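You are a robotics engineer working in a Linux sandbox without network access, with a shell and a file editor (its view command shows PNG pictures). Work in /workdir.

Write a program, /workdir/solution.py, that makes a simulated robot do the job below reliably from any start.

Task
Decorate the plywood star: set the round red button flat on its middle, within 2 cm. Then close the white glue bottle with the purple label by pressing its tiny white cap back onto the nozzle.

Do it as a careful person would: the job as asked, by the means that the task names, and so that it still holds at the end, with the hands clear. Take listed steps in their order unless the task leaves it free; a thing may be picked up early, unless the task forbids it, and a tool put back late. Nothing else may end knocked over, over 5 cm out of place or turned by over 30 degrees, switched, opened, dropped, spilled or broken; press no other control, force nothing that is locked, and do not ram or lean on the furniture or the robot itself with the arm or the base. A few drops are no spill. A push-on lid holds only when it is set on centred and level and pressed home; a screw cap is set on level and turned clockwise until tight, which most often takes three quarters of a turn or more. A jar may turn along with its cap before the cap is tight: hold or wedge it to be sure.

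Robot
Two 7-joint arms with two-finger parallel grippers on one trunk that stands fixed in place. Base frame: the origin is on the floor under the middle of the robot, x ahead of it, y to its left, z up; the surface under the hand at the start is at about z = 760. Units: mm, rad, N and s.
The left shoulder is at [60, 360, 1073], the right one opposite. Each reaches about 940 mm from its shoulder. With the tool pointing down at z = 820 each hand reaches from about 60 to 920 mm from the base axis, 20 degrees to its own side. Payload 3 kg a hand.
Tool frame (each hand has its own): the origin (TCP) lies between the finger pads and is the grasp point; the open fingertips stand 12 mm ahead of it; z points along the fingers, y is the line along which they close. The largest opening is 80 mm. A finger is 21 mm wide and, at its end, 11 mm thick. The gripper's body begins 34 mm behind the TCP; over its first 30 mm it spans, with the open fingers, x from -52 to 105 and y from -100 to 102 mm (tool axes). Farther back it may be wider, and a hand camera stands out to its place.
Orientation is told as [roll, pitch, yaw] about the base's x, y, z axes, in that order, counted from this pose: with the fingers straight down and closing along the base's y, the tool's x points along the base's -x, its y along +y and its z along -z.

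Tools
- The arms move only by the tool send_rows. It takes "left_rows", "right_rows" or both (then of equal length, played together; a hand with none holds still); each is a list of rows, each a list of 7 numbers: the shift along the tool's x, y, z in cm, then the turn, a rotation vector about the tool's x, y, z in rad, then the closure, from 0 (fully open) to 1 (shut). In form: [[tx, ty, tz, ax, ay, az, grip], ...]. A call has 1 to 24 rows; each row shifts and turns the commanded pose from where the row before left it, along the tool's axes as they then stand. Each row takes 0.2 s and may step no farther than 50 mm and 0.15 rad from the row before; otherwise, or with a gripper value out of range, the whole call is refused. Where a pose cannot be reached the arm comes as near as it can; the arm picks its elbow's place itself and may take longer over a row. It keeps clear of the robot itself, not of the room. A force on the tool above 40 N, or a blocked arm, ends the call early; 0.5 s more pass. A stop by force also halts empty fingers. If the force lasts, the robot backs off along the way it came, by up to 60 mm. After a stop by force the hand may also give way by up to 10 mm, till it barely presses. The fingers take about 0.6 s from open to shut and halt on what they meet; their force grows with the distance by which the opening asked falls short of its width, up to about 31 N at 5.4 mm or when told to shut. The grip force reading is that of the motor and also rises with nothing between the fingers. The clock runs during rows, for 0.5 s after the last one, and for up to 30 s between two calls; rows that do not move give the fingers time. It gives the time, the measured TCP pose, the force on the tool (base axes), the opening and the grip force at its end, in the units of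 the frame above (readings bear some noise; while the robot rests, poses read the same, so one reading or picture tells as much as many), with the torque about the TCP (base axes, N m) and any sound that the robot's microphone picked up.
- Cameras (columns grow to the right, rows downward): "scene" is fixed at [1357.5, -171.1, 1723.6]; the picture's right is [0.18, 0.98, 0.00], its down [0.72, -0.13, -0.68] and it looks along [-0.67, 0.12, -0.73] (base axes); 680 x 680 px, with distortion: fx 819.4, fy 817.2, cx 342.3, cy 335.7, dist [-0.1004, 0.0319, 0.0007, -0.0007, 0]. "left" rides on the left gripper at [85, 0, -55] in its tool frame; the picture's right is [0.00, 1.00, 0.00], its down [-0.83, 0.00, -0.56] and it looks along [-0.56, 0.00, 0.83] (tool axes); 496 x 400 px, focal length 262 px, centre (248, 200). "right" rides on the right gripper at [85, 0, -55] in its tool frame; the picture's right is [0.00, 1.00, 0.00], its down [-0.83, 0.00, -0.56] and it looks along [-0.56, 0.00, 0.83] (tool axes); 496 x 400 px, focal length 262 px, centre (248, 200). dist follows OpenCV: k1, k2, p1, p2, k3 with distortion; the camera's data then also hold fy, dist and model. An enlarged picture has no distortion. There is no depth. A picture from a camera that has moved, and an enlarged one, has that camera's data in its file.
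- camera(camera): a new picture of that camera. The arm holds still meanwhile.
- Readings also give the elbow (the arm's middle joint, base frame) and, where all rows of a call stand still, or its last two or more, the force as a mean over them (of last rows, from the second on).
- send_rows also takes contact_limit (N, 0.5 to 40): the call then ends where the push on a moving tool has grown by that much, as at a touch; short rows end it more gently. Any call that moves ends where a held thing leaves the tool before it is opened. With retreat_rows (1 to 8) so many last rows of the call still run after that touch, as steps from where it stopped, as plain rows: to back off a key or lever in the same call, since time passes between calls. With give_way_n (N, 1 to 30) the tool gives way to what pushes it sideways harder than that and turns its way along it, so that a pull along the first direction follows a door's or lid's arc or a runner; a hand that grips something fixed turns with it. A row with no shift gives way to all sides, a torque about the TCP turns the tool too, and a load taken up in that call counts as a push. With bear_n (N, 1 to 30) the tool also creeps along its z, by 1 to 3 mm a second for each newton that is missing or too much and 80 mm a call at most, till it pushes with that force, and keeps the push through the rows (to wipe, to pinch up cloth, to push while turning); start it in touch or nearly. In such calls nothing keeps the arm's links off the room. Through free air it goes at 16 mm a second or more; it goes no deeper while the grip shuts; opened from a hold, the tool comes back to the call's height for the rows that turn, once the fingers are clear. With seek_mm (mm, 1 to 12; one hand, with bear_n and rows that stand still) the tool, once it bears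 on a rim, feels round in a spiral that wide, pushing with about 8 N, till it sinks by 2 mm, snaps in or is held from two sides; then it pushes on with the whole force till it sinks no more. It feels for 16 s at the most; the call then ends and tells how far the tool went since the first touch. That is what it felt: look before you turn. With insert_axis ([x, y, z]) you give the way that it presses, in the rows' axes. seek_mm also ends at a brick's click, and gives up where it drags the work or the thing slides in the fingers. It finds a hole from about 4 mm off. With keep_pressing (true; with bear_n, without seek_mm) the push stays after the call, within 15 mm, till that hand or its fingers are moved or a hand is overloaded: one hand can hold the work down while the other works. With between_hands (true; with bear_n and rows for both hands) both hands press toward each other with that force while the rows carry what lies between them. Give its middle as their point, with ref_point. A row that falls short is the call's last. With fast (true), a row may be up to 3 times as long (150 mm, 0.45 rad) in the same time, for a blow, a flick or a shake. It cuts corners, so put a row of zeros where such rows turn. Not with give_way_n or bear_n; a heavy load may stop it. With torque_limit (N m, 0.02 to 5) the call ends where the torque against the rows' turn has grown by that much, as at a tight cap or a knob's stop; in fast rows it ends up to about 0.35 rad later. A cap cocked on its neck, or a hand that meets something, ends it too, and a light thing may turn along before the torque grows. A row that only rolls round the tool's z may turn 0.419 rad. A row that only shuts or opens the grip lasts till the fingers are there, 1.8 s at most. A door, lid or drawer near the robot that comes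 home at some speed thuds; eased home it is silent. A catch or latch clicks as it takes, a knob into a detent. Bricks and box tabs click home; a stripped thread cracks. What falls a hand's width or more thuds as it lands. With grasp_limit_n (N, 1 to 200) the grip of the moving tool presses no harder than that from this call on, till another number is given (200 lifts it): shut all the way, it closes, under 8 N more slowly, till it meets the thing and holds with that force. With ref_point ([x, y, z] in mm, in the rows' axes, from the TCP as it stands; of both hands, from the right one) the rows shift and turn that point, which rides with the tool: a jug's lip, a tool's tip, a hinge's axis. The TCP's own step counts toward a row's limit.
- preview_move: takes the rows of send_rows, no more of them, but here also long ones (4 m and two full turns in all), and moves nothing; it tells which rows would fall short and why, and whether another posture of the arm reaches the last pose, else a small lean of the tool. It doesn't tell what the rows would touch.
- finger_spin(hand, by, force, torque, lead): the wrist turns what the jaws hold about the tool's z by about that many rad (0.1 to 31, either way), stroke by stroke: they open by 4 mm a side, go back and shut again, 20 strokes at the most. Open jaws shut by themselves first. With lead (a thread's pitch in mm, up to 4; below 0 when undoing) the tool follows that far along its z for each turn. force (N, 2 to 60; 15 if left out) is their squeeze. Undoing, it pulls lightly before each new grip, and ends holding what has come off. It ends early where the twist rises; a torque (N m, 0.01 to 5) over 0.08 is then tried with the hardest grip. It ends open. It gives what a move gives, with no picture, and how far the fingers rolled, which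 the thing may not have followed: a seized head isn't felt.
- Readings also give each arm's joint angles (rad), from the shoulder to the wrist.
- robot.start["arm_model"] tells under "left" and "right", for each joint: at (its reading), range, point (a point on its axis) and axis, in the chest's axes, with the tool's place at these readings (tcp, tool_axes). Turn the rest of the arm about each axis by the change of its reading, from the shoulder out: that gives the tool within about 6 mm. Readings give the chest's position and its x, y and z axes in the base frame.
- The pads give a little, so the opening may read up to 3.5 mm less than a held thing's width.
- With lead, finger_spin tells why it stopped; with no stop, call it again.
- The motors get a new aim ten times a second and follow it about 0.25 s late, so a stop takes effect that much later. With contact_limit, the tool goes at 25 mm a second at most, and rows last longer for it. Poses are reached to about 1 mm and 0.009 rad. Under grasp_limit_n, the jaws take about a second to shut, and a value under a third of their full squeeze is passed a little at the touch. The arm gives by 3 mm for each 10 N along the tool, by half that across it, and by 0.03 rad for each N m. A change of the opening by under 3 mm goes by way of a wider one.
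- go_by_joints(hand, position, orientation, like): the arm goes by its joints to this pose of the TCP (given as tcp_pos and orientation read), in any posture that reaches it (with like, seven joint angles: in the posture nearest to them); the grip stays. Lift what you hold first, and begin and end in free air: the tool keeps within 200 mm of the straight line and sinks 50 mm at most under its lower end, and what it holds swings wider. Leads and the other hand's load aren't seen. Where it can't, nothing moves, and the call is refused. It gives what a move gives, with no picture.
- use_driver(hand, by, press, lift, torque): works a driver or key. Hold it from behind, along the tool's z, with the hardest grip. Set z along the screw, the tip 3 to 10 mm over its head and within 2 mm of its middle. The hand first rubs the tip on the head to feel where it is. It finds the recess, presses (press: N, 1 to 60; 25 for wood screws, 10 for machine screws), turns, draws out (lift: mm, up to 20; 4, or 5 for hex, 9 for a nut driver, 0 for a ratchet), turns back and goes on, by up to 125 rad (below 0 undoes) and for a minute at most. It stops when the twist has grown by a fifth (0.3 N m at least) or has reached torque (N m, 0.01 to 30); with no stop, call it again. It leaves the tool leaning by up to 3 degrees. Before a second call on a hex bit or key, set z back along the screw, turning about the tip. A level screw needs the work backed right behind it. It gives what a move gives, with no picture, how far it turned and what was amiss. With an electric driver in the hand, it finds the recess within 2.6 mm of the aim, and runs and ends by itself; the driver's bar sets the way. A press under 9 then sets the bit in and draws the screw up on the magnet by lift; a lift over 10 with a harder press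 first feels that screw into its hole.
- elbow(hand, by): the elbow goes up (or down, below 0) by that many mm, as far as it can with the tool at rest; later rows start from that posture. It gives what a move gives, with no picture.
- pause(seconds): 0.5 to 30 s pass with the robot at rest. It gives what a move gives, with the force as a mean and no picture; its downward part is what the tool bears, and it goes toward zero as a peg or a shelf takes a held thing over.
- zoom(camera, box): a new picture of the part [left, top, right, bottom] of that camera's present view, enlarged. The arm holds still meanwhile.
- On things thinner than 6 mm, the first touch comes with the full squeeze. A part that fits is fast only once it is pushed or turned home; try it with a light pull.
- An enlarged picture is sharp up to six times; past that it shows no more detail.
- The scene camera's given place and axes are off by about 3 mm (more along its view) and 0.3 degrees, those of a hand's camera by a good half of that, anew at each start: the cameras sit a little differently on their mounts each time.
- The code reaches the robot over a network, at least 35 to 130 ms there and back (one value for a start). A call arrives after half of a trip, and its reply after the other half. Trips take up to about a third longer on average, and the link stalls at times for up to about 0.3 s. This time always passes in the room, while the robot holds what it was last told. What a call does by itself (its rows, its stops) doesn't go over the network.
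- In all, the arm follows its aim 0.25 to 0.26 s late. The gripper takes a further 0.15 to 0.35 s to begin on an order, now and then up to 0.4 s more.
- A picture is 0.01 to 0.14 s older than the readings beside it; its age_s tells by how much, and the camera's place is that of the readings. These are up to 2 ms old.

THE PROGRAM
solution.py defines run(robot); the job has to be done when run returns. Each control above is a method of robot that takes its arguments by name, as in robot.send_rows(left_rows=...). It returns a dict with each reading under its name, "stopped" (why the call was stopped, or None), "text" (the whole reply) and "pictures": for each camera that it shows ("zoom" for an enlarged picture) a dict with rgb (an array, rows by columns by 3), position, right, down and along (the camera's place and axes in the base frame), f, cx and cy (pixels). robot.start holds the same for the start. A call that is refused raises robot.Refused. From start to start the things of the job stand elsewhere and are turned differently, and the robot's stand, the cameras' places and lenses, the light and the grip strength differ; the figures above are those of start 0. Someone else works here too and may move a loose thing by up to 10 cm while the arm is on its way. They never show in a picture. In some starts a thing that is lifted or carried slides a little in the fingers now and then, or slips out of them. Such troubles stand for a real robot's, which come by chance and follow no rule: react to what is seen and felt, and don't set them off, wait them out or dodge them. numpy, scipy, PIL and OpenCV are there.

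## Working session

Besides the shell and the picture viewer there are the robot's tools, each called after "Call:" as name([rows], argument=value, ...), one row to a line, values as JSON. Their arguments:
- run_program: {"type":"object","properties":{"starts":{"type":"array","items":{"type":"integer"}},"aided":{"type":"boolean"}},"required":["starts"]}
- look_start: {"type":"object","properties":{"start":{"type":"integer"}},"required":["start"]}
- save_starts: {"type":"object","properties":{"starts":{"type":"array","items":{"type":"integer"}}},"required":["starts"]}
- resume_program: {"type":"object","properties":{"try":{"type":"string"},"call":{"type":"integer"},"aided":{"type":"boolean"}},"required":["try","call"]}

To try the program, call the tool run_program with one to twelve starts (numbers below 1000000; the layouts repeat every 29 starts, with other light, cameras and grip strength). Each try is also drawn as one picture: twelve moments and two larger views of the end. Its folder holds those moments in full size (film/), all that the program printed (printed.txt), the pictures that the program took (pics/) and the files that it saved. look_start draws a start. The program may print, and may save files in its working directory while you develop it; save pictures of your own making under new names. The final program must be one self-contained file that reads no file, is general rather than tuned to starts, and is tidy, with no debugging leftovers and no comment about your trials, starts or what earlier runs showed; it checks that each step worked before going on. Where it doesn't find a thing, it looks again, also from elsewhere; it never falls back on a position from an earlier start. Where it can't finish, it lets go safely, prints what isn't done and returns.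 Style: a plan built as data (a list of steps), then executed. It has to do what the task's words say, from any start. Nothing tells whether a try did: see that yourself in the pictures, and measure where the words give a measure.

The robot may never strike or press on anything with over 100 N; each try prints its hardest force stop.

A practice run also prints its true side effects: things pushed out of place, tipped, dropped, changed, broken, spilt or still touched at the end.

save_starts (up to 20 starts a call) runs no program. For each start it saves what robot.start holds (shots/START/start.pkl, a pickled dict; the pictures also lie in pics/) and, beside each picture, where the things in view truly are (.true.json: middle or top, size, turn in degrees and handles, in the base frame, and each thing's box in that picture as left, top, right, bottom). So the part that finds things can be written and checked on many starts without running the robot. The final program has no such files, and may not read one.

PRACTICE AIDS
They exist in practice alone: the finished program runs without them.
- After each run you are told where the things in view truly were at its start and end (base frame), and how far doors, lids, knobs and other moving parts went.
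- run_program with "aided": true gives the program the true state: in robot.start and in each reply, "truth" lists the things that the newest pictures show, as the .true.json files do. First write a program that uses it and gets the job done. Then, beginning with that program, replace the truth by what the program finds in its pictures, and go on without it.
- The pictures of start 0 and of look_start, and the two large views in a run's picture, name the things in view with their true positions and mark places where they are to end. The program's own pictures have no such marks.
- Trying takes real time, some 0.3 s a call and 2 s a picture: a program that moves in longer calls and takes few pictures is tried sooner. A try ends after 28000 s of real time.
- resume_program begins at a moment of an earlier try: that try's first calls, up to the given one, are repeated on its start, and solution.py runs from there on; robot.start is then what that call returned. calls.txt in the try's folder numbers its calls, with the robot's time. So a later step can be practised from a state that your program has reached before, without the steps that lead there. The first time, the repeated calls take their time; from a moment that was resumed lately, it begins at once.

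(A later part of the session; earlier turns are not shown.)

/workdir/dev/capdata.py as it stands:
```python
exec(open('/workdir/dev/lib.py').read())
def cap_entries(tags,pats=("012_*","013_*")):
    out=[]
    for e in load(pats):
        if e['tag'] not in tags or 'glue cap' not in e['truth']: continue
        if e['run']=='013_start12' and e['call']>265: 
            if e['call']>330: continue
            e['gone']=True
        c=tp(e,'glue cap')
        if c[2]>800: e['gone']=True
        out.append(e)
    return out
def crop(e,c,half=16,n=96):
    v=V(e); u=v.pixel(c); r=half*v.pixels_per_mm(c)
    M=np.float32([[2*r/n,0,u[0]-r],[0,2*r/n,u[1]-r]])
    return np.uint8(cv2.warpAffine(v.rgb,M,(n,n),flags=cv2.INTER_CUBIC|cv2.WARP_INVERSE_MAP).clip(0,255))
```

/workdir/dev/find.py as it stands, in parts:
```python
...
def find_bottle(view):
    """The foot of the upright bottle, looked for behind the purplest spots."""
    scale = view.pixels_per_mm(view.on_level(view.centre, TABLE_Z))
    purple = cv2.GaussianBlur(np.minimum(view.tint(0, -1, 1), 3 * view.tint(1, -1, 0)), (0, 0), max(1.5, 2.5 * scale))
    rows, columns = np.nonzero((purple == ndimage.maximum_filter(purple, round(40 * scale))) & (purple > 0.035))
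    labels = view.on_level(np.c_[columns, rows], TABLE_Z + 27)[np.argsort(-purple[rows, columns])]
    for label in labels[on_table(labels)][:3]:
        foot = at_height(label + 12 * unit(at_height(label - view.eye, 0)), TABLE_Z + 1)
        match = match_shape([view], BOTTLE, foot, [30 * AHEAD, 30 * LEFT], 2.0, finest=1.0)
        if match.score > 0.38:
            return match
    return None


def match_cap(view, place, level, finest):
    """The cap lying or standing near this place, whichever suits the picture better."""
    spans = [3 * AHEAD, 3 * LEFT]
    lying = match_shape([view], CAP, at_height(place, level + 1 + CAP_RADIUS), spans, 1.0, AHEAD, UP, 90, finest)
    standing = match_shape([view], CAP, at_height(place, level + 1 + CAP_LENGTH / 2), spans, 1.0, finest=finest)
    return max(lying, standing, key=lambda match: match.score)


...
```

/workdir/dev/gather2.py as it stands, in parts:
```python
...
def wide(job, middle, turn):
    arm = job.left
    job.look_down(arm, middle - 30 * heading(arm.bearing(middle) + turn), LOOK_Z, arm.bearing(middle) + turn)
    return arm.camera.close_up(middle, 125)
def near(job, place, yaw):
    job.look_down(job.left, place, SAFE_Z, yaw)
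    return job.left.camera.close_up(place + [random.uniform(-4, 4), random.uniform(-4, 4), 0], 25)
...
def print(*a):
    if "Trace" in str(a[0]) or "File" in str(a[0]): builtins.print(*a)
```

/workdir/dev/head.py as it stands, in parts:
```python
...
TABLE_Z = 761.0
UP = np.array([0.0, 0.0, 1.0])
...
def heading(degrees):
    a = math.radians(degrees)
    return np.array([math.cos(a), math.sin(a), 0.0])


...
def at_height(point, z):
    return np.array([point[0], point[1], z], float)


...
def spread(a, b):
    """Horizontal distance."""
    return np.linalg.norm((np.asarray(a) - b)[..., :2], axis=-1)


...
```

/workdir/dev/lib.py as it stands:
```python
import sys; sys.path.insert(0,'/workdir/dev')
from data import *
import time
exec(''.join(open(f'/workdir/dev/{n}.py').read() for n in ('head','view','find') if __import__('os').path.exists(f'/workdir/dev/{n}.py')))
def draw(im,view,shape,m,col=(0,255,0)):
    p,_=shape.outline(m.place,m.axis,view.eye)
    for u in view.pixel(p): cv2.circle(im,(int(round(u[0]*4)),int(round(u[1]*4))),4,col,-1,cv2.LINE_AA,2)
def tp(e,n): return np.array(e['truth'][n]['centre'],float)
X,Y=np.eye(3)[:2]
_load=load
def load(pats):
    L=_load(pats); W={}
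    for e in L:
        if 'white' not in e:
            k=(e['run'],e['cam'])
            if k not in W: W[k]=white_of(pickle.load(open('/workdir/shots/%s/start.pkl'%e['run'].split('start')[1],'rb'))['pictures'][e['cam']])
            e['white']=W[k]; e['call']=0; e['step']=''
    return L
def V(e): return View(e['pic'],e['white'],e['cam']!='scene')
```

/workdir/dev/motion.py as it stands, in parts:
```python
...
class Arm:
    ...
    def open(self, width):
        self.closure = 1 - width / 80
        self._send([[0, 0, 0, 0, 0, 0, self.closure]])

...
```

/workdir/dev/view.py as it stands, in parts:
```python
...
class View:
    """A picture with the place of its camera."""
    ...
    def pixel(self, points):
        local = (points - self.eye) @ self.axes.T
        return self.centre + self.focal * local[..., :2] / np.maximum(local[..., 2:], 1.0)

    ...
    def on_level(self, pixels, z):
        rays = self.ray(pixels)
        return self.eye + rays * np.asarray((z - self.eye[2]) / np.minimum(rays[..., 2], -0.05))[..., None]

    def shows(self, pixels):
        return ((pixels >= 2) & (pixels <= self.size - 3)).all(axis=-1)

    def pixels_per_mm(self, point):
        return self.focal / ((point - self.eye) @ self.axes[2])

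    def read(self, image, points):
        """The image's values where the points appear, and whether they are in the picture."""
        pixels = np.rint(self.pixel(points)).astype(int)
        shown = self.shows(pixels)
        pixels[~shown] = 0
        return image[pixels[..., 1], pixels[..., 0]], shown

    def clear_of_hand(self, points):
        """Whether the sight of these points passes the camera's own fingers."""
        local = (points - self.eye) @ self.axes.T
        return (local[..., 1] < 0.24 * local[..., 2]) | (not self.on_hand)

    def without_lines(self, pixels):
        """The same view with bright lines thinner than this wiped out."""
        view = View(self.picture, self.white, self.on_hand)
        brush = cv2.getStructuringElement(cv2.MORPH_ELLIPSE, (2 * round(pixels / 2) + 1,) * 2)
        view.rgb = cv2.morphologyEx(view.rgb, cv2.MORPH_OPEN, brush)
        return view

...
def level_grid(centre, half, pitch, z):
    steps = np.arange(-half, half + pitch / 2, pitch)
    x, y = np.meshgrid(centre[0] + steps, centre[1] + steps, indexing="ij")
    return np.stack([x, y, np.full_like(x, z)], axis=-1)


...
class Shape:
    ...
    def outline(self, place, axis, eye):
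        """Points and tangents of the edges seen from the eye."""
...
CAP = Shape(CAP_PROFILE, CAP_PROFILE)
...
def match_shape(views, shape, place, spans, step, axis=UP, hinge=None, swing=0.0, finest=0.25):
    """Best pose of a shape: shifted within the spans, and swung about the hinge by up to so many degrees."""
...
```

```bash
cd /workdir; cat > /tmp/c.py <<'E'
exec(open('/workdir/dev/capdata.py').read())
import os
if not os.path.exists('/tmp/wide.pkl'):
  L=[e for e in cap_entries(('wide','cap_sights')) if not e.get('gone') and e['cam']=='left']
  D=[]
  for e in L:
    v=V(e); c=tp(e,'glue cap')
    mid=v.on_level(v.centre,761)
    if not v.shows(v.pixel(c)) or np.abs(c-mid)[:2].max()>145 or (e['run'],e['call'])==('013_start12',25): continue
    D.append((e,mid,c))
  pickle.dump(D,open('/tmp/wide.pkl','wb'))
D=pickle.load(open('/tmp/wide.pkl','rb'))
def rect(view,centre,half,level=TABLE_Z):
    grid = level_grid(centre, half, 1.0, level + 6)
    px = np.float32(view.pixel(grid))
    sm = cv2.GaussianBlur(view.rgb,(0,0),max(0.3,0.4*view.pixels_per_mm(centre)))
    return grid, cv2.remap(sm, px, None, cv2.INTER_LINEAR, borderMode=cv2.BORDER_REPLICATE), view.shows(px)&view.clear_of_hand(grid)
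R=[(e,c,*rect(V(e),mid,150)) for e,mid,c in D]
def spots(grid,rgb,ok,rim=3.0,floor=0.02,n=4,wh=0.5,halo=0.0,a=5.6,b=4.2,chan='min',op=0):
    light = np.log((rgb.min(axis=2) if chan=='min' else rgb.mean(axis=2))+ 15)
    if op: light=cv2.morphologyEx(light, cv2.MORPH_OPEN, np.ones((op,op)))
    off=level_grid((0,0),11,1.0,0)
    best=np.zeros(light.shape)
    for t in np.arange(0,180,180/n):
        u,w=np.abs(off@heading(t)),np.abs(off@heading(t+90))
        d=np.hypot(np.maximum(u-a+2,0),np.maximum(w-b+2,0))-2
        win=np.float32(d<rim); win/=win.sum()
        T=np.float32(np.clip(-d/1.0,-1,1)+halo*np.maximum(d-1,0)); T-=(T*win).sum(); T/=np.sqrt((T*T*win).sum())
        mean=cv2.filter2D(light,-1,win); var=cv2.filter2D(light*light,-1,win)-mean**2
        best=np.maximum(best,cv2.filter2D(light,-1,T*win)/np.sqrt(var+floor**2))
    col = cv2.GaussianBlur(rgb,(0,0),1.5)
    white = (np.ptp(col,axis=2) < 0.2*col.max(axis=2)) & (col.min(axis=2) > wh*np.percentile(rgb.min(axis=2)[ok],95)) & ok
    score=best*white
    peaks = (score == ndimage.maximum_filter(score, 11)) & (score > 0.2)
    o=np.argsort(-score[peaks])
    return grid[peaks][o], score[peaks][o]
def ev(show=False,**k):
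    rk=[]
    for e,c,g,rgb,ok in R:
        P,S=spots(g,rgb,ok,**k); i=np.nonzero(spread(P,c)<6)[0]; r=i[0] if len(i) else 99
        rk.append(r)
        if show: print(e['run'],e['call'],r,'%.2f'%(S[r] if r<99 else 0),np.delete(S,r if r<99 else -1)[:4].round(2))
    rk=np.array(rk); print(k,'top1',(rk==0).sum(),'top3',(rk<3).sum(),'top10',(rk<10).sum(),'of',len(rk))
if __name__=='__main__':
  ev()
  for k in (dict(rim=2),dict(rim=4),dict(rim=1.5),dict(floor=.04),dict(halo=.3),dict(halo=.6,rim=4),dict(wh=.65),dict(a=5,b=3.6),dict(a=5,b=3.6,rim=2),dict(chan='mean'),dict(op=3),dict(n=8)): ev(**k)
E
time python3 /tmp/c.py
```

```text
{} top1 49 top3 51 top10 61 of 76
{'rim': 2} top1 51 top3 54 top10 67 of 76
{'rim': 4} top1 46 top3 51 top10 57 of 76
{'rim': 1.5} top1 55 top3 61 top10 72 of 76
{'floor': 0.04} top1 49 top3 50 top10 62 of 76
{'halo': 0.3} top1 50 top3 54 top10 63 of 76
{'halo': 0.6, 'rim': 4} top1 16 top3 43 top10 67 of 76
{'wh': 0.65} top1 50 top3 54 top10 63 of 76
{'a': 5, 'b': 3.6} top1 38 top3 52 top10 67 of 76
{'a': 5, 'b': 3.6, 'rim': 2} top1 39 top3 54 top10 72 of 76
{'chan': 'mean'} top1 48 top3 55 top10 61 of 76
{'op': 3} top1 48 top3 51 top10 60 of 76
{'n': 8} top1 49 top3 52 top10 61 of 76
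real	2m28.522s
user	2m27.635s
sys	0m0.948s
```

```bash
cd /workdir; cat > /tmp/d.py <<'E'
exec(open('/tmp/b.py').read().split("if __name__")[0])
L=[e for e in cap_entries(('near','see_cap','hover_over_cap'))]
rows=[]
for e in L:
    v=V(e); c=tp(e,'glue cap'); mid=v.on_level(v.centre,766)
    there=not e.get('gone') and spread(c,mid)<14
    P,S=spots(v,mid,15)
    w=v.without_lines(1.6*v.pixels_per_mm(mid))
    ms=[match_cap(w,p,TABLE_Z,0.25) for p in P[:2]]
    if not ms: print(e['run'],e['call'],e['tag'],there,'none'); continue
    k=int(np.argmax([m.score for m in ms])); m=ms[k]
    t=e['truth']['glue cap']
    ang=np.degrees(np.arccos(min(1,abs(m.axis@(heading(t['yaw']+90) if t['tilt']>45 else UP)))))
    rows.append((there,m.score,S[k],spread(m.place,c),ang,e['run'],e['call'],e['tag']))
print('TRUE')
T=sorted([r for r in rows if r[0]],key=lambda r:r[1])
for i,r in enumerate(T):
    if i<28 or r[3]>3.5 or r[4]>10: print('%.2f %.2f d%.1f a%.0f'%r[1:5],*r[5:])
print(len(T)); print('FALSE')
for r in sorted([r for r in rows if not r[0]],key=lambda r:-r[1])[:15]: print('%.2f %.2f'%r[1:3],*r[5:])
E
time python3 /tmp/d.py | grep -v 'False none'
```

```text
Traceback (most recent call last):
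  File "/tmp/d.py", line 7, in <module>
    P,S=spots(v,mid,15)
        ~~~~~^^^^^^^^^^
  File "<string>", line 17, in spots
IndexError: index -1 is out of bounds for axis 0 with size 0

real	0m1.794s
user	0m0.941s
sys	0m0.846s
```

```bash
cd /workdir; cat > /tmp/e.py <<'E'
exec(open('/workdir/dev/capdata.py').read())
L=[e for e in cap_entries(('scene_ref',),('013_*',)) if 'dist' in e['pic'] and not e.get('gone')]
ims=[];lab=[]
for e in L:
    st=pickle.load(open('/workdir/shots/%s/start.pkl'%e['run'].split('start')[1],'rb'))['pictures']['scene']
    a,b=V(e),View(st,e['white'],False); c=tp(e,'glue cap')
    d=np.log(a.rgb+25)-np.log(b.rgb+25)
    u=a.pixel(c).astype(int)
    D=np.uint8((128+400*d).clip(0,255))
    if e['call']<70 and e['call']>20: ims.append(D)
    if a.shows(u): lab.append(cv2.resize(cv2.getRectSubPix(D,(40,40),tuple(map(float,u))),(160,160),interpolation=cv2.INTER_NEAREST))
top=np.hstack([cv2.resize(i,(480,480)) for i in ims[:4]])
while len(lab)%12: lab.append(lab[0]*0)
cv2.imwrite('/tmp/s.png',np.vstack([top]+[np.hstack(lab[i:i+12]) for i in range(0,len(lab),12)])[...,::-1])
E
python3 /tmp/e.py
```

```text
(no output)
```

View /tmp/s.png

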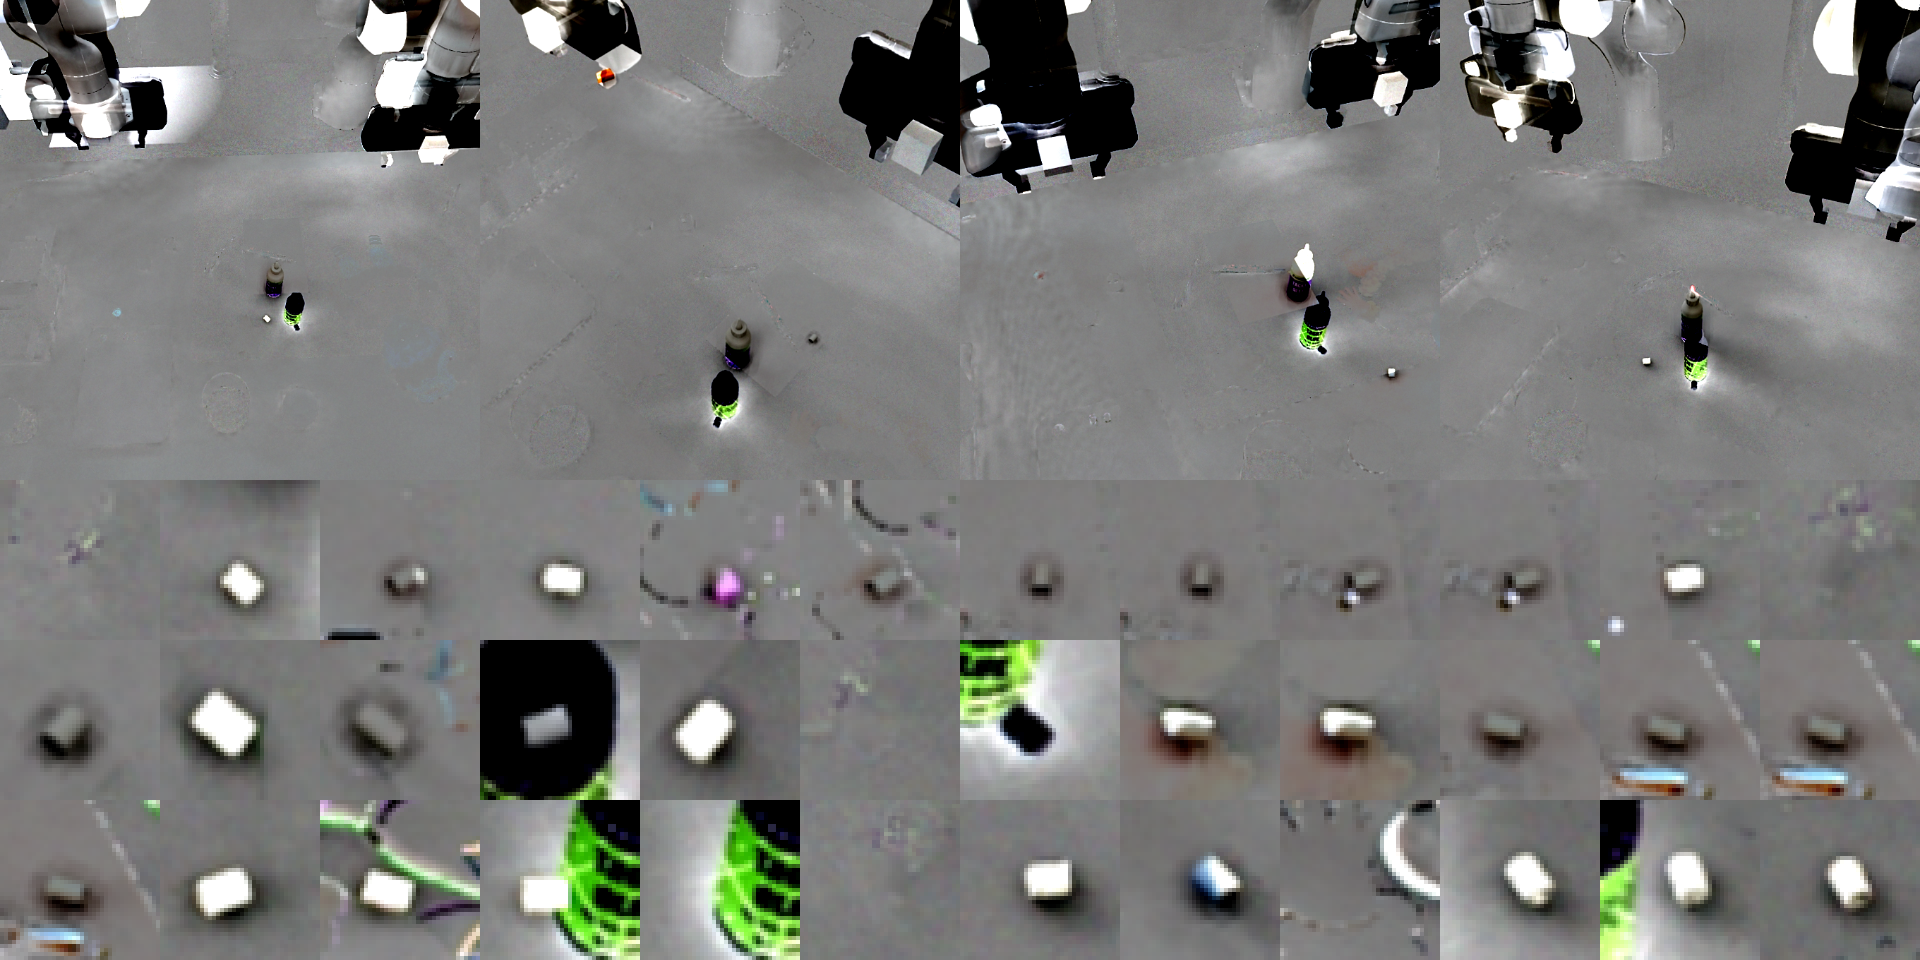

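```bash
cd /workdir; sed -i 's/np.percentile(rgb.min(axis=2)\[ok\],95)/np.percentile(view.rgb.min(axis=2),97)/' /tmp/b.py; time python3 /tmp/d.py | grep -v 'False none'
```

```text
TRUE
0.25 0.60 d8.9 a1 013_start13 260 hover_over_cap
0.35 1.21 d6.1 a90 012_start4 170 hover_over_cap
2
FALSE
0.74 1.13 013_start11 147 hover_over_cap
0.74 1.15 013_start13 426 hover_over_cap
0.73 1.09 013_start13 303 hover_over_cap
0.73 1.21 013_start11 78 hover_over_cap
0.73 1.27 013_start12 203 hover_over_cap
0.71 0.96 013_start11 211 hover_over_cap
0.71 1.22 013_start13 386 hover_over_cap
0.71 1.22 012_start4 326 hover_over_cap
0.71 1.06 013_start13 342 hover_over_cap
0.70 1.24 012_start9 69 hover_over_cap
0.70 1.26 012_start4 333 hover_over_cap
0.69 0.53 013_start13 231 hover_over_cap
0.69 1.15 013_start13 35 hover_over_cap
0.68 1.13 012_start4 211 hover_over_cap
0.68 1.28 012_start4 204 hover_over_cap
real	0m24.639s
user	0m24.201s
sys	0m0.682s
```

```bash
cd /workdir; sed -i 's/v.on_level(v.centre,/v.on_level(v.size\/2,/' /tmp/b.py /tmp/c.py /tmp/d.py; sed -i 's/view.on_level(view.centre, TABLE_Z)/view.on_level(view.size \/ 2, TABLE_Z)/' dev/find.py; time python3 /tmp/d.py | grep -v 'False none'
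```

```text
TRUE
0.14 0.53 d18.5 a90 013_start11 279 hover_over_cap
0.19 0.57 d13.8 a86 013_start11 251 hover_over_cap
0.22 0.72 d9.0 a90 013_start12 80 hover_over_cap
0.23 0.78 d11.1 a15 013_start13 111 hover_over_cap
0.24 0.90 d15.3 a23 013_start13 91 near
0.26 0.86 d13.0 a3 013_start13 260 hover_over_cap
0.27 1.08 d14.8 a11 013_start11 204 near
0.28 0.82 d10.9 a22 013_start13 138 hover_over_cap
0.30 1.15 d3.7 a89 013_start14 78 hover_over_cap
0.35 0.96 d9.8 a90 013_start12 152 hover_over_cap
0.36 1.25 d4.7 a86 013_start13 303 hover_over_cap
0.41 1.28 d1.6 a90 012_start4 170 hover_over_cap
0.44 1.23 d1.0 a1 013_start14 135 near
0.44 1.09 d1.7 a2 013_start14 141 hover_over_cap
0.47 0.92 d3.8 a86 013_start13 231 hover_over_cap
0.47 1.07 d0.7 a1 013_start14 103 near
0.48 0.93 d3.5 a11 013_start13 59 near
0.48 1.04 d1.4 a0 013_start12 145 near
0.50 1.29 d0.9 a1 013_start14 59 near
0.51 1.26 d0.9 a1 013_start14 283 hover_over_cap
0.52 1.29 d1.2 a1 013_start14 247 near
0.52 1.18 d0.6 a1 013_start14 252 hover_over_cap
0.52 1.20 d1.4 a2 013_start14 133 near
0.52 1.28 d1.2 a1 013_start14 166 near
0.53 1.27 d0.8 a3 013_start14 275 near
0.53 1.11 d1.5 a15 013_start13 61 near
0.54 1.16 d0.3 a1 013_start14 171 hover_over_cap
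0.54 1.10 d0.9 a0 013_start14 223 hover_over_cap
0.61 1.03 d1.7 a15 013_start13 66 hover_over_cap
135
FALSE
0.42 0.40 012_start4 291 see_cap
0.35 0.50 012_start4 644 see_cap
0.31 1.18 012_start4 566 see_cap
0.31 0.40 012_start4 502 see_cap
0.30 0.53 012_start4 412 hover_over_cap
0.30 0.50 012_start4 612 hover_over_cap
0.29 1.08 012_start4 431 see_cap
0.29 0.57 013_start12 297 near
0.29 1.03 013_start12 295 near
0.28 0.80 012_start4 239 see_cap
0.28 0.53 012_start4 304 hover_over_cap
0.28 0.50 012_start4 539 hover_over_cap
0.27 1.02 013_start12 18 see_cap
0.27 0.79 013_start12 282 hover_over_cap
0.27 0.57 012_start4 629 see_cap
real	0m51.795s
user	0m50.427s
sys	0m0.947s
```

```bash
cd /workdir; cat > /tmp/d.py <<'E'
exec(open('/workdir/dev/capdata.py').read())
import os
if not os.path.exists('/tmp/near.pkl'): pickle.dump(cap_entries(('near','see_cap','hover_over_cap')),open('/tmp/near.pkl','wb'))
L=pickle.load(open('/tmp/near.pkl','rb'))
def stands_out(view,m):
    pts,_=CAP.outline(m.place,m.axis,view.eye)
    hull=cv2.convexHull(np.float32(view.pixel(pts)))[:,0]
    mask=np.zeros(view.rgb.shape[:2],np.uint8); cv2.fillPoly(mask,[np.int32(hull.round())],1)
    s=view.pixels_per_mm(m.place)
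    d=(ndimage.distance_transform_edt(1-mask)-ndimage.distance_transform_edt(mask))/s
    light=np.log(view.rgb.min(axis=2)+15)
    yy,xx=np.nonzero((np.abs(d)>0.3)&(np.abs(d)<1.3)); c=view.pixel(m.place)
    sec=np.int32((np.arctan2(yy-c[1],xx-c[0])+np.pi)/(2*np.pi)*16)%16
    ins=d[yy,xx]<0; val=light[yy,xx]
    st=np.array([val[(sec==k)&ins].mean()-val[(sec==k)&~ins].mean() if ((sec==k)&ins).any() and ((sec==k)&~ins).any() else 0 for k in range(16)])
    col=view.rgb[mask>0].mean(axis=0)
    return (st/0.08).clip(-1,1).mean(), np.ptp(col)/col.max(), col.min()/np.percentile(view.rgb.min(axis=2),97)
rows=[]
for e in L:
    v=V(e); c=tp(e,'glue cap'); mid=v.on_level(v.size/2,766)
    there=not e.get('gone') and spread(c,mid)<14
    if there and spread(c,mid)>8: mid=c+4*X
    w=v.without_lines(1.6*v.pixels_per_mm(mid))
    spans=[9*X,9*Y]
    a=match_shape([w],CAP,at_height(mid,766.2),spans,1.0,X,UP,90,0.25); b=match_shape([w],CAP,at_height(mid,767.3),spans,1.0,finest=0.25)
    m=max(a,b,key=lambda m:m.score)
    t=e['truth']['glue cap']
    ang=np.degrees(np.arccos(min(1,abs(m.axis@(heading(t['yaw']+90) if t['tilt']>45 else UP)))))
    rows.append((there,m.score,min(a.score,b.score),*stands_out(v,m),spread(m.place,c),ang,e['run'],e['call'],e['tag']))
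F='%.2f/%.2f pol %.2f sat %.2f br %.2f d%.1f a%.0f'
print('TRUE')
T=sorted([r for r in rows if r[0]],key=lambda r:r[1])
for i,r in enumerate(T):
    if i<25 or r[6]>3.5 or r[7]>10 or r[3]<0.5: print(F%r[1:8],*r[8:])
print(len(T),np.percentile([r[3:6] for r in T],[0,5,50,100],axis=0).round(2)); print('FALSE')
for r in sorted([r for r in rows if not r[0]],key=lambda r:-r[1])[:20]: print(F%r[1:8],*r[8:])
E
time python3 /tmp/d.py
```

```text
TRUE
0.44/0.32 pol 1.00 sat 0.05 br 0.86 d1.0 a1 013_start14 135 near
0.44/0.33 pol 1.00 sat 0.05 br 0.87 d1.7 a2 013_start14 141 hover_over_cap
0.47/0.35 pol -0.33 sat 0.05 br 0.74 d3.4 a4 013_start12 152 hover_over_cap
0.47/0.25 pol -0.05 sat 0.01 br 0.83 d3.0 a86 013_start11 279 hover_over_cap
0.47/0.23 pol -0.96 sat 0.15 br 0.26 d12.1 a21 013_start14 133 near
0.47/0.26 pol 0.85 sat 0.04 br 0.84 d0.7 a1 013_start14 103 near
0.48/0.28 pol 0.56 sat 0.03 br 0.84 d1.3 a0 013_start12 145 near
0.48/0.26 pol 0.68 sat 0.02 br 0.88 d3.5 a11 013_start13 59 near
0.49/0.37 pol 0.72 sat 0.06 br 0.71 d2.9 a4 013_start13 138 hover_over_cap
0.50/0.27 pol 1.00 sat 0.03 br 1.28 d0.9 a1 013_start14 59 near
0.51/0.42 pol 1.00 sat 0.02 br 0.87 d0.9 a1 013_start14 283 hover_over_cap
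0.52/0.25 pol 1.00 sat 0.04 br 0.86 d1.2 a1 013_start14 247 near
0.52/0.45 pol 1.00 sat 0.02 br 0.94 d0.6 a1 013_start14 252 hover_over_cap
0.52/0.24 pol 1.00 sat 0.04 br 1.05 d1.2 a1 013_start14 166 near
0.52/0.38 pol -0.15 sat 0.03 br 0.74 d1.3 a2 013_start12 80 hover_over_cap
0.53/0.24 pol 1.00 sat 0.04 br 0.84 d0.8 a3 013_start14 275 near
0.53/0.29 pol 0.62 sat 0.04 br 0.93 d1.5 a15 013_start13 61 near
0.54/0.46 pol 1.00 sat 0.02 br 1.07 d0.3 a1 013_start14 171 hover_over_cap
0.54/0.44 pol 1.00 sat 0.02 br 0.82 d0.9 a0 013_start14 223 hover_over_cap
0.54/0.24 pol 0.86 sat 0.04 br 0.80 d0.6 a1 013_start14 105 near
0.56/0.50 pol 0.50 sat 0.06 br 0.82 d2.0 a0 013_start13 238 hover_over_cap
0.56/0.24 pol 1.00 sat 0.03 br 0.81 d1.7 a0 013_start12 107 near
0.56/0.41 pol 1.00 sat 0.03 br 1.08 d1.0 a3 013_start14 78 hover_over_cap
0.56/0.37 pol -0.20 sat 0.03 br 0.71 d1.2 a0 013_start11 251 hover_over_cap
0.56/0.43 pol 0.72 sat 0.06 br 0.71 d2.8 a4 013_start13 111 hover_over_cap
0.57/0.23 pol 0.26 sat 0.04 br 0.70 d2.1 a4 013_start13 91 near
0.57/0.25 pol 0.50 sat 0.03 br 0.86 d2.4 a0 013_start13 205 near
0.57/0.45 pol 0.15 sat 0.04 br 0.69 d1.1 a3 013_start11 333 hover_over_cap
0.58/0.44 pol 0.17 sat 0.04 br 0.69 d1.2 a3 013_start11 312 hover_over_cap
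0.58/0.45 pol 0.49 sat 0.05 br 0.80 d2.0 a3 013_start13 186 hover_over_cap
0.59/0.31 pol 0.43 sat 0.03 br 0.85 d2.0 a1 013_start13 174 near
0.59/0.37 pol 0.43 sat 0.03 br 0.90 d2.2 a0 013_start13 224 near
0.60/0.39 pol 0.48 sat 0.02 br 0.86 d0.6 a0 013_start11 267 near
0.61/0.23 pol 0.49 sat 0.02 br 0.87 d1.3 a1 013_start11 328 near
0.61/0.26 pol 0.62 sat 0.03 br 0.88 d1.7 a15 013_start13 66 hover_over_cap
0.61/0.26 pol 0.44 sat 0.04 br 0.93 d1.8 a0 013_start13 203 near
0.62/0.33 pol 0.05 sat 0.03 br 0.80 d2.4 a3 013_start13 179 hover_over_cap
0.62/0.32 pol 0.28 sat 0.03 br 0.77 d2.6 a1 013_start13 260 hover_over_cap
0.63/0.42 pol 0.40 sat 0.03 br 0.89 d2.4 a1 013_start13 256 near
0.64/0.38 pol 0.06 sat 0.03 br 0.79 d2.2 a0 013_start13 231 hover_over_cap
0.64/0.42 pol 0.07 sat 0.03 br 0.75 d2.3 a0 013_start13 210 hover_over_cap
0.64/0.24 pol 0.49 sat 0.02 br 0.89 d2.2 a2 013_start12 75 near
0.65/0.40 pol 0.25 sat 0.02 br 0.75 d1.0 a0 013_start11 244 hover_over_cap
0.68/0.48 pol 0.27 sat 0.02 br 0.74 d1.2 a0 013_start11 272 hover_over_cap
0.71/0.24 pol 0.25 sat 0.02 br 0.86 d0.5 a0 013_start11 211 hover_over_cap
135 [[-0.96  0.01  0.26]
 [ 0.06  0.01  0.66]
 [ 1.    0.03  0.86]
 [ 1.    0.15  1.28]]
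FALSE
0.55/0.18 pol -0.82 sat 0.05 br 0.37 d275.1 a90 012_start4 575 see_cap
0.55/0.18 pol -0.82 sat 0.04 br 0.37 d274.7 a90 012_start4 644 see_cap
0.52/0.22 pol -0.50 sat 0.03 br 0.89 d119.8 a90 012_start4 300 see_cap
0.52/0.17 pol -0.85 sat 0.04 br 0.40 d274.8 a90 012_start4 670 see_cap
0.51/0.23 pol -0.52 sat 0.03 br 0.88 d289.1 a0 012_start4 408 see_cap
0.49/0.23 pol -0.30 sat 0.02 br 0.89 d288.2 a0 012_start4 535 see_cap
0.48/0.21 pol -0.59 sat 0.03 br 0.89 d288.2 a0 012_start4 608 see_cap
0.46/0.09 pol -0.65 sat 0.05 br 0.34 d9.1 a90 013_start12 295 near
0.42/0.22 pol -0.57 sat 0.05 br 0.35 d7.7 a0 013_start12 317 near
0.40/0.13 pol 0.26 sat 0.04 br 0.34 d196.3 a90 012_start4 507 hover_over_cap
0.38/0.16 pol -0.24 sat 0.14 br 0.35 d9.6 a0 013_start12 297 near
0.36/0.22 pol -0.28 sat 0.04 br 0.58 d423.6 a90 012_start4 436 see_cap
0.36/0.10 pol -0.59 sat 0.07 br 0.33 d7.1 a0 013_start12 275 near
0.35/0.21 pol 0.74 sat 0.05 br 0.37 d344.3 a90 012_start4 668 see_cap
0.35/0.19 pol -0.07 sat 0.14 br 0.32 d4.3 a86 013_start12 322 hover_over_cap
0.34/0.09 pol -0.64 sat 0.05 br 0.34 d8.6 a90 013_start12 315 near
0.34/0.08 pol -0.16 sat 0.05 br 0.63 d442.0 a90 012_start4 460 see_cap
0.34/0.12 pol -0.38 sat 0.05 br 0.59 d468.2 a90 012_start4 463 see_cap
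0.34/0.21 pol -0.26 sat 0.06 br 0.35 d184.2 a70 013_start12 22 see_cap
0.33/0.18 pol -0.20 sat 0.05 br 0.57 d469.8 a90 012_start4 454 see_cap
real	1m7.959s
user	1m7.026s
sys	0m0.997s
```

```bash
cd /workdir; cat > /tmp/d2.py <<'E'
exec(open('/tmp/d.py').read().split('rows=[]')[0])
clip=float(sys.argv[1]); mode=sys.argv[2]
rows=[]
for e in L:
    v=V(e); c=tp(e,'glue cap'); mid=v.on_level(v.size/2,766)
    there=not e.get('gone') and spread(c,mid)<14
    if there and spread(c,mid)>8: mid=c+4*X
    w=v.without_lines(1.6*v.pixels_per_mm(mid))
    top=np.percentile(v.rgb.min(axis=2),98)
    if mode=='min': w.rgb=np.maximum(w.rgb.min(axis=2,keepdims=True),clip*top).repeat(3,axis=2).astype(np.float32)
    else: w.rgb=np.maximum(w.rgb,clip*top).astype(np.float32)
    spans=[9*X,9*Y]
    a=match_shape([w],CAP,at_height(mid,766.2),spans,1.0,X,UP,90,0.25); b=match_shape([w],CAP,at_height(mid,767.3),spans,1.0,finest=0.25)
    b.score-=0.1
    m=max(a,b,key=lambda m:m.score)
    t=e['truth']['glue cap']
    ang=np.degrees(np.arccos(min(1,abs(m.axis@(heading(t['yaw']+90) if t['tilt']>45 else UP)))))
    rows.append((there,m.score,min(a.score,b.score),*stands_out(v,m),spread(m.place,c),ang,e['run'],e['call'],e['tag']))
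F='%.2f/%.2f pol %.2f sat %.2f br %.2f d%.1f a%.0f'
print('TRUE',clip,mode)
T=sorted([r for r in rows if r[0]],key=lambda r:r[1])
for i,r in enumerate(T):
    if i<5 or r[6]>3.5 or r[7]>10: print(F%r[1:8],*r[8:])
print(len(T),np.percentile([r[1] for r in T],[0,5,25,50,100],axis=0).round(2),np.mean([r[6] for r in T])); print('FALSE')
for r in sorted([r for r in rows if not r[0]],key=lambda r:-r[1])[:5]: print(F%r[1:8],*r[8:])
E
(python3 /tmp/d2.py 0.3 min; python3 /tmp/d2.py 0.45 min ) > /tmp/o1 & (python3 /tmp/d2.py 0.38 min; python3 /tmp/d2.py 0.4 rgb) > /tmp/o2; wait; cat /tmp/o1 /tmp/o2
```

```text
TRUE 0.3 min
0.33/0.24 pol -0.20 sat 0.03 br 0.71 d1.2 a0 013_start11 251 hover_over_cap
0.37/0.21 pol -0.03 sat 0.04 br 0.84 d7.6 a90 013_start12 152 hover_over_cap
0.40/0.23 pol 0.15 sat 0.02 br 0.72 d2.4 a89 013_start11 360 hover_over_cap
0.41/0.21 pol 0.18 sat 0.02 br 0.74 d2.3 a89 013_start11 366 hover_over_cap
0.43/0.19 pol -0.04 sat 0.01 br 0.83 d2.9 a90 013_start11 279 hover_over_cap
0.45/0.21 pol 0.27 sat 0.02 br 0.90 d5.1 a88 013_start13 179 hover_over_cap
0.47/0.24 pol 0.27 sat 0.02 br 0.89 d4.0 a90 013_start13 231 hover_over_cap
0.47/0.26 pol 0.16 sat 0.01 br 0.84 d2.5 a86 013_start11 244 hover_over_cap
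0.48/0.16 pol 0.54 sat 0.02 br 0.87 d3.2 a11 013_start13 59 near
0.53/0.20 pol 0.62 sat 0.04 br 0.93 d1.5 a15 013_start13 61 near
0.60/0.16 pol 0.62 sat 0.03 br 0.88 d1.7 a15 013_start13 66 hover_over_cap
135 [0.33 0.45 0.56 0.61 0.8 ] 1.5256215627902938
FALSE
0.55/0.09 pol -0.82 sat 0.05 br 0.37 d275.1 a90 012_start4 575 see_cap
0.53/0.07 pol -0.82 sat 0.04 br 0.37 d274.7 a90 012_start4 644 see_cap
0.51/0.08 pol -0.85 sat 0.04 br 0.40 d274.8 a90 012_start4 670 see_cap
0.42/0.21 pol -0.50 sat 0.03 br 0.89 d119.8 a90 012_start4 300 see_cap
0.41/0.20 pol -0.52 sat 0.03 br 0.88 d289.1 a0 012_start4 408 see_cap
TRUE 0.45 min
0.36/0.24 pol -0.02 sat 0.01 br 0.82 d2.6 a87 013_start11 251 hover_over_cap
0.37/0.18 pol -0.03 sat 0.04 br 0.84 d7.6 a90 013_start12 152 hover_over_cap
0.39/0.18 pol 0.72 sat 0.06 br 0.71 d2.9 a4 013_start13 138 hover_over_cap
0.40/0.06 pol 1.00 sat 0.02 br 0.75 d0.5 a0 013_start11 133 near
0.41/0.19 pol 0.15 sat 0.02 br 0.72 d2.4 a89 013_start11 360 hover_over_cap
0.41/0.16 pol 0.18 sat 0.02 br 0.74 d2.3 a89 013_start11 366 hover_over_cap
0.42/0.16 pol 0.55 sat 0.02 br 0.89 d3.7 a11 013_start13 59 near
0.43/0.19 pol -0.04 sat 0.01 br 0.83 d2.9 a90 013_start11 279 hover_over_cap
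0.45/0.21 pol 0.27 sat 0.02 br 0.90 d5.1 a88 013_start13 179 hover_over_cap
0.47/0.25 pol 0.27 sat 0.02 br 0.89 d4.0 a90 013_start13 231 hover_over_cap
0.47/0.26 pol 0.16 sat 0.01 br 0.84 d2.5 a86 013_start11 244 hover_over_cap
0.48/0.23 pol 0.26 sat 0.03 br 0.84 d4.5 a87 013_start13 210 hover_over_cap
0.54/0.21 pol 0.62 sat 0.04 br 0.93 d1.5 a15 013_start13 61 near
0.59/0.16 pol 0.62 sat 0.03 br 0.88 d1.7 a15 013_start13 66 hover_over_cap
135 [0.36 0.43 0.51 0.57 0.73] 1.5759523042726382
FALSE
0.42/0.21 pol -0.50 sat 0.03 br 0.89 d119.8 a90 012_start4 300 see_cap
0.41/0.20 pol -0.52 sat 0.03 br 0.88 d289.1 a0 012_start4 408 see_cap
0.38/0.21 pol -0.56 sat 0.03 br 0.88 d288.3 a0 012_start4 535 see_cap
0.38/0.21 pol -0.59 sat 0.03 br 0.89 d288.2 a0 012_start4 608 see_cap
0.37/0.11 pol -0.29 sat 0.04 br 0.58 d423.7 a90 012_start4 436 see_cap
TRUE 0.38 min
0.36/0.24 pol -0.02 sat 0.01 br 0.82 d2.6 a87 013_start11 251 hover_over_cap
0.37/0.21 pol -0.03 sat 0.04 br 0.84 d7.6 a90 013_start12 152 hover_over_cap
0.40/0.05 pol 1.00 sat 0.02 br 0.75 d0.7 a0 013_start11 133 near
0.40/0.17 pol 0.15 sat 0.02 br 0.72 d2.4 a89 013_start11 360 hover_over_cap
0.40/0.17 pol 0.72 sat 0.06 br 0.71 d2.9 a4 013_start13 138 hover_over_cap
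0.42/0.22 pol 0.18 sat 0.02 br 0.74 d2.3 a89 013_start11 366 hover_over_cap
0.43/0.19 pol -0.04 sat 0.01 br 0.83 d2.9 a90 013_start11 279 hover_over_cap
0.44/0.16 pol 0.54 sat 0.02 br 0.87 d3.2 a11 013_start13 59 near
0.45/0.21 pol 0.27 sat 0.02 br 0.90 d5.1 a88 013_start13 179 hover_over_cap
0.47/0.24 pol 0.27 sat 0.02 br 0.89 d4.0 a90 013_start13 231 hover_over_cap
0.47/0.26 pol 0.16 sat 0.01 br 0.84 d2.5 a86 013_start11 244 hover_over_cap
0.48/0.25 pol 0.26 sat 0.03 br 0.84 d4.5 a87 013_start13 210 hover_over_cap
0.52/0.21 pol 0.62 sat 0.04 br 0.93 d1.5 a15 013_start13 61 near
0.59/0.16 pol 0.62 sat 0.03 br 0.88 d1.7 a15 013_start13 66 hover_over_cap
135 [0.36 0.43 0.54 0.58 0.75] 1.5574280203569049
FALSE
0.42/0.21 pol -0.50 sat 0.03 br 0.89 d119.8 a90 012_start4 300 see_cap
0.41/0.20 pol -0.52 sat 0.03 br 0.88 d289.1 a0 012_start4 408 see_cap
0.38/0.21 pol -0.56 sat 0.03 br 0.88 d288.3 a0 012_start4 535 see_cap
0.38/0.21 pol -0.59 sat 0.03 br 0.89 d288.2 a0 012_start4 608 see_cap
0.37/0.11 pol -0.29 sat 0.04 br 0.58 d423.7 a90 012_start4 436 see_cap
TRUE 0.4 rgb
0.40/0.06 pol 1.00 sat 0.02 br 0.76 d0.3 a0 013_start11 133 near
0.42/0.26 pol 0.15 sat 0.02 br 0.72 d2.4 a89 013_start11 360 hover_over_cap
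0.43/0.23 pol 0.18 sat 0.02 br 0.74 d2.3 a89 013_start11 366 hover_over_cap
0.45/0.25 pol 1.00 sat 0.05 br 0.87 d1.7 a2 013_start14 141 hover_over_cap
0.45/0.16 pol 0.68 sat 0.02 br 0.88 d3.5 a11 013_start13 59 near
0.47/0.18 pol -0.05 sat 0.01 br 0.83 d3.0 a86 013_start11 279 hover_over_cap
0.47/0.28 pol 0.24 sat 0.02 br 0.89 d3.8 a86 013_start13 231 hover_over_cap
0.51/0.21 pol 0.00 sat 0.01 br 0.82 d2.7 a90 013_start11 251 hover_over_cap
0.53/0.20 pol 0.62 sat 0.04 br 0.93 d1.5 a15 013_start13 61 near
0.60/0.16 pol 0.62 sat 0.03 br 0.88 d1.7 a15 013_start13 66 hover_over_cap
135 [0.4  0.47 0.56 0.6  0.75] 1.4806980177670894
FALSE
0.42/0.21 pol -0.50 sat 0.03 br 0.89 d119.8 a90 012_start4 300 see_cap
0.41/0.22 pol -0.52 sat 0.03 br 0.88 d289.1 a0 012_start4 408 see_cap
0.39/0.23 pol -0.30 sat 0.02 br 0.89 d288.2 a0 012_start4 535 see_cap
0.38/0.21 pol -0.59 sat 0.03 br 0.89 d288.2 a0 012_start4 608 see_cap
0.36/0.12 pol -0.28 sat 0.04 br 0.58 d423.6 a90 012_start4 436 see_cap
```

```bash
cd /workdir; cat > /tmp/d2.py <<'E'
exec(open('/tmp/d.py').read().split('rows=[]')[0])
clip=float(sys.argv[1]); mode=float(sys.argv[2])
rows=[];t0=time.time()
for e in L:
    v=V(e); c=tp(e,'glue cap'); mid=v.on_level(v.size/2,766)
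    there=not e.get('gone') and spread(c,mid)<14
    if there and spread(c,mid)>8: mid=c+4*X
    w=v.without_lines(1.6*v.pixels_per_mm(mid))
    top=np.percentile(v.rgb.min(axis=2),98)
    w.rgb=np.maximum(w.rgb,clip*top).astype(np.float32)
    spans=[9*X,9*Y]
    a=max((match_shape([w],CAP,at_height(mid,766.2),spans,mode,heading(k),UP,15,0.25) for k in (0,45,90,135)),key=lambda m:m.score); b=match_shape([w],CAP,at_height(mid,767.3),spans,mode,finest=0.25)
    b.score-=0.1
    m=max(a,b,key=lambda m:m.score)
    t=e['truth']['glue cap']
    ang=np.degrees(np.arccos(min(1,abs(m.axis@(heading(t['yaw']+90) if t['tilt']>45 else UP)))))
    rows.append((there,m.score,min(a.score,b.score),*stands_out(v,m),spread(m.place,c),ang,e['run'],e['call'],e['tag']))
F='%.2f/%.2f pol %.2f sat %.2f br %.2f d%.1f a%.0f'
print('TRUE',clip,mode,(time.time()-t0)/len(L))
T=sorted([r for r in rows if r[0]],key=lambda r:r[1])
for i,r in enumerate(T):
    if i<5 or r[6]>3.5 or r[7]>10 or r[1]-r[2]<0.1: print(F%r[1:8],*r[8:])
print(len(T),np.percentile([r[1] for r in T],[0,5,25,50,100],axis=0).round(2),np.mean([r[6] for r in T])); print('FALSE')
for r in sorted([r for r in rows if not r[0]],key=lambda r:-r[1])[:5]: print(F%r[1:8],*r[8:])
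E
(python3 /tmp/d2.py 0.4 1.0 ) > /tmp/o1 & (python3 /tmp/d2.py 0.34 0.5) > /tmp/o2; wait; cat /tmp/o1 /tmp/o2
```

```text
TRUE 0.4 1.0 0.41909179855231665
0.40/0.06 pol 1.00 sat 0.02 br 0.76 d0.3 a0 013_start11 133 near
0.42/0.26 pol 0.81 sat 0.03 br 0.61 d1.7 a1 013_start11 360 hover_over_cap
0.45/0.25 pol 1.00 sat 0.05 br 0.87 d1.7 a2 013_start14 141 hover_over_cap
0.45/0.25 pol -0.32 sat 0.05 br 0.74 d3.4 a4 013_start12 152 hover_over_cap
0.46/0.23 pol 0.83 sat 0.03 br 0.62 d1.9 a1 013_start11 366 hover_over_cap
0.46/0.16 pol 0.70 sat 0.02 br 0.88 d3.5 a11 013_start13 59 near
0.47/0.18 pol -0.05 sat 0.01 br 0.83 d3.0 a87 013_start11 279 hover_over_cap
0.53/0.20 pol 0.62 sat 0.04 br 0.93 d1.5 a15 013_start13 61 near
0.60/0.51 pol 1.00 sat 0.03 br 1.07 d0.3 a3 012_start4 140 hover_over_cap
0.61/0.16 pol 0.62 sat 0.03 br 0.88 d1.7 a15 013_start13 66 hover_over_cap
135 [0.4  0.47 0.56 0.6  0.75] 1.4505664612851952
FALSE
0.42/0.21 pol -0.50 sat 0.03 br 0.89 d119.8 a90 012_start4 300 see_cap
0.41/0.22 pol -0.52 sat 0.03 br 0.88 d289.1 a0 012_start4 408 see_cap
0.39/0.23 pol -0.30 sat 0.02 br 0.89 d288.2 a0 012_start4 535 see_cap
0.38/0.21 pol -0.59 sat 0.03 br 0.89 d288.2 a0 012_start4 608 see_cap
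0.38/0.12 pol -0.24 sat 0.04 br 0.58 d423.7 a90 012_start4 561 see_cap
TRUE 0.34 0.5 0.582400559180945
0.41/0.23 pol 0.15 sat 0.02 br 0.74 d2.3 a88 013_start11 366 hover_over_cap
0.42/0.26 pol 0.15 sat 0.02 br 0.72 d2.5 a88 013_start11 360 hover_over_cap
0.42/0.16 pol 0.63 sat 0.02 br 0.86 d3.0 a15 013_start13 59 near
0.43/0.24 pol 1.00 sat 0.05 br 0.85 d1.7 a2 013_start14 141 hover_over_cap
0.45/0.25 pol -0.50 sat 0.05 br 0.74 d3.1 a0 013_start12 152 hover_over_cap
0.47/0.22 pol -0.05 sat 0.01 br 0.83 d3.0 a87 013_start11 279 hover_over_cap
0.47/0.40 pol 0.38 sat 0.06 br 0.81 d2.1 a4 013_start13 238 hover_over_cap
0.49/0.27 pol -0.02 sat 0.01 br 0.82 d2.6 a87 013_start11 251 hover_over_cap
0.53/0.20 pol 0.62 sat 0.04 br 0.93 d1.5 a15 013_start13 61 near
0.54/0.48 pol 1.00 sat 0.06 br 0.61 d0.1 a3 012_start4 333 hover_over_cap
0.55/0.46 pol 1.00 sat 0.05 br 0.65 d0.8 a3 012_start4 211 hover_over_cap
0.60/0.53 pol 1.00 sat 0.01 br 1.09 d1.6 a4 013_start11 78 hover_over_cap
0.62/0.17 pol 0.62 sat 0.03 br 0.88 d1.7 a15 013_start13 66 hover_over_cap
0.62/0.52 pol 1.00 sat 0.03 br 1.07 d0.3 a3 012_start4 140 hover_over_cap
135 [0.41 0.47 0.54 0.58 0.79] 1.4700382204155062
FALSE
0.56/0.11 pol -0.17 sat 0.04 br 0.46 d273.5 a90 012_start4 670 see_cap
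0.55/0.11 pol -0.82 sat 0.05 br 0.37 d275.1 a90 012_start4 575 see_cap
0.55/0.07 pol -0.82 sat 0.04 br 0.37 d274.7 a90 012_start4 644 see_cap
0.47/0.04 pol -0.65 sat 0.05 br 0.34 d9.1 a90 013_start12 295 near
0.42/0.22 pol -0.50 sat 0.03 br 0.89 d119.8 a90 012_start4 300 see_cap
```

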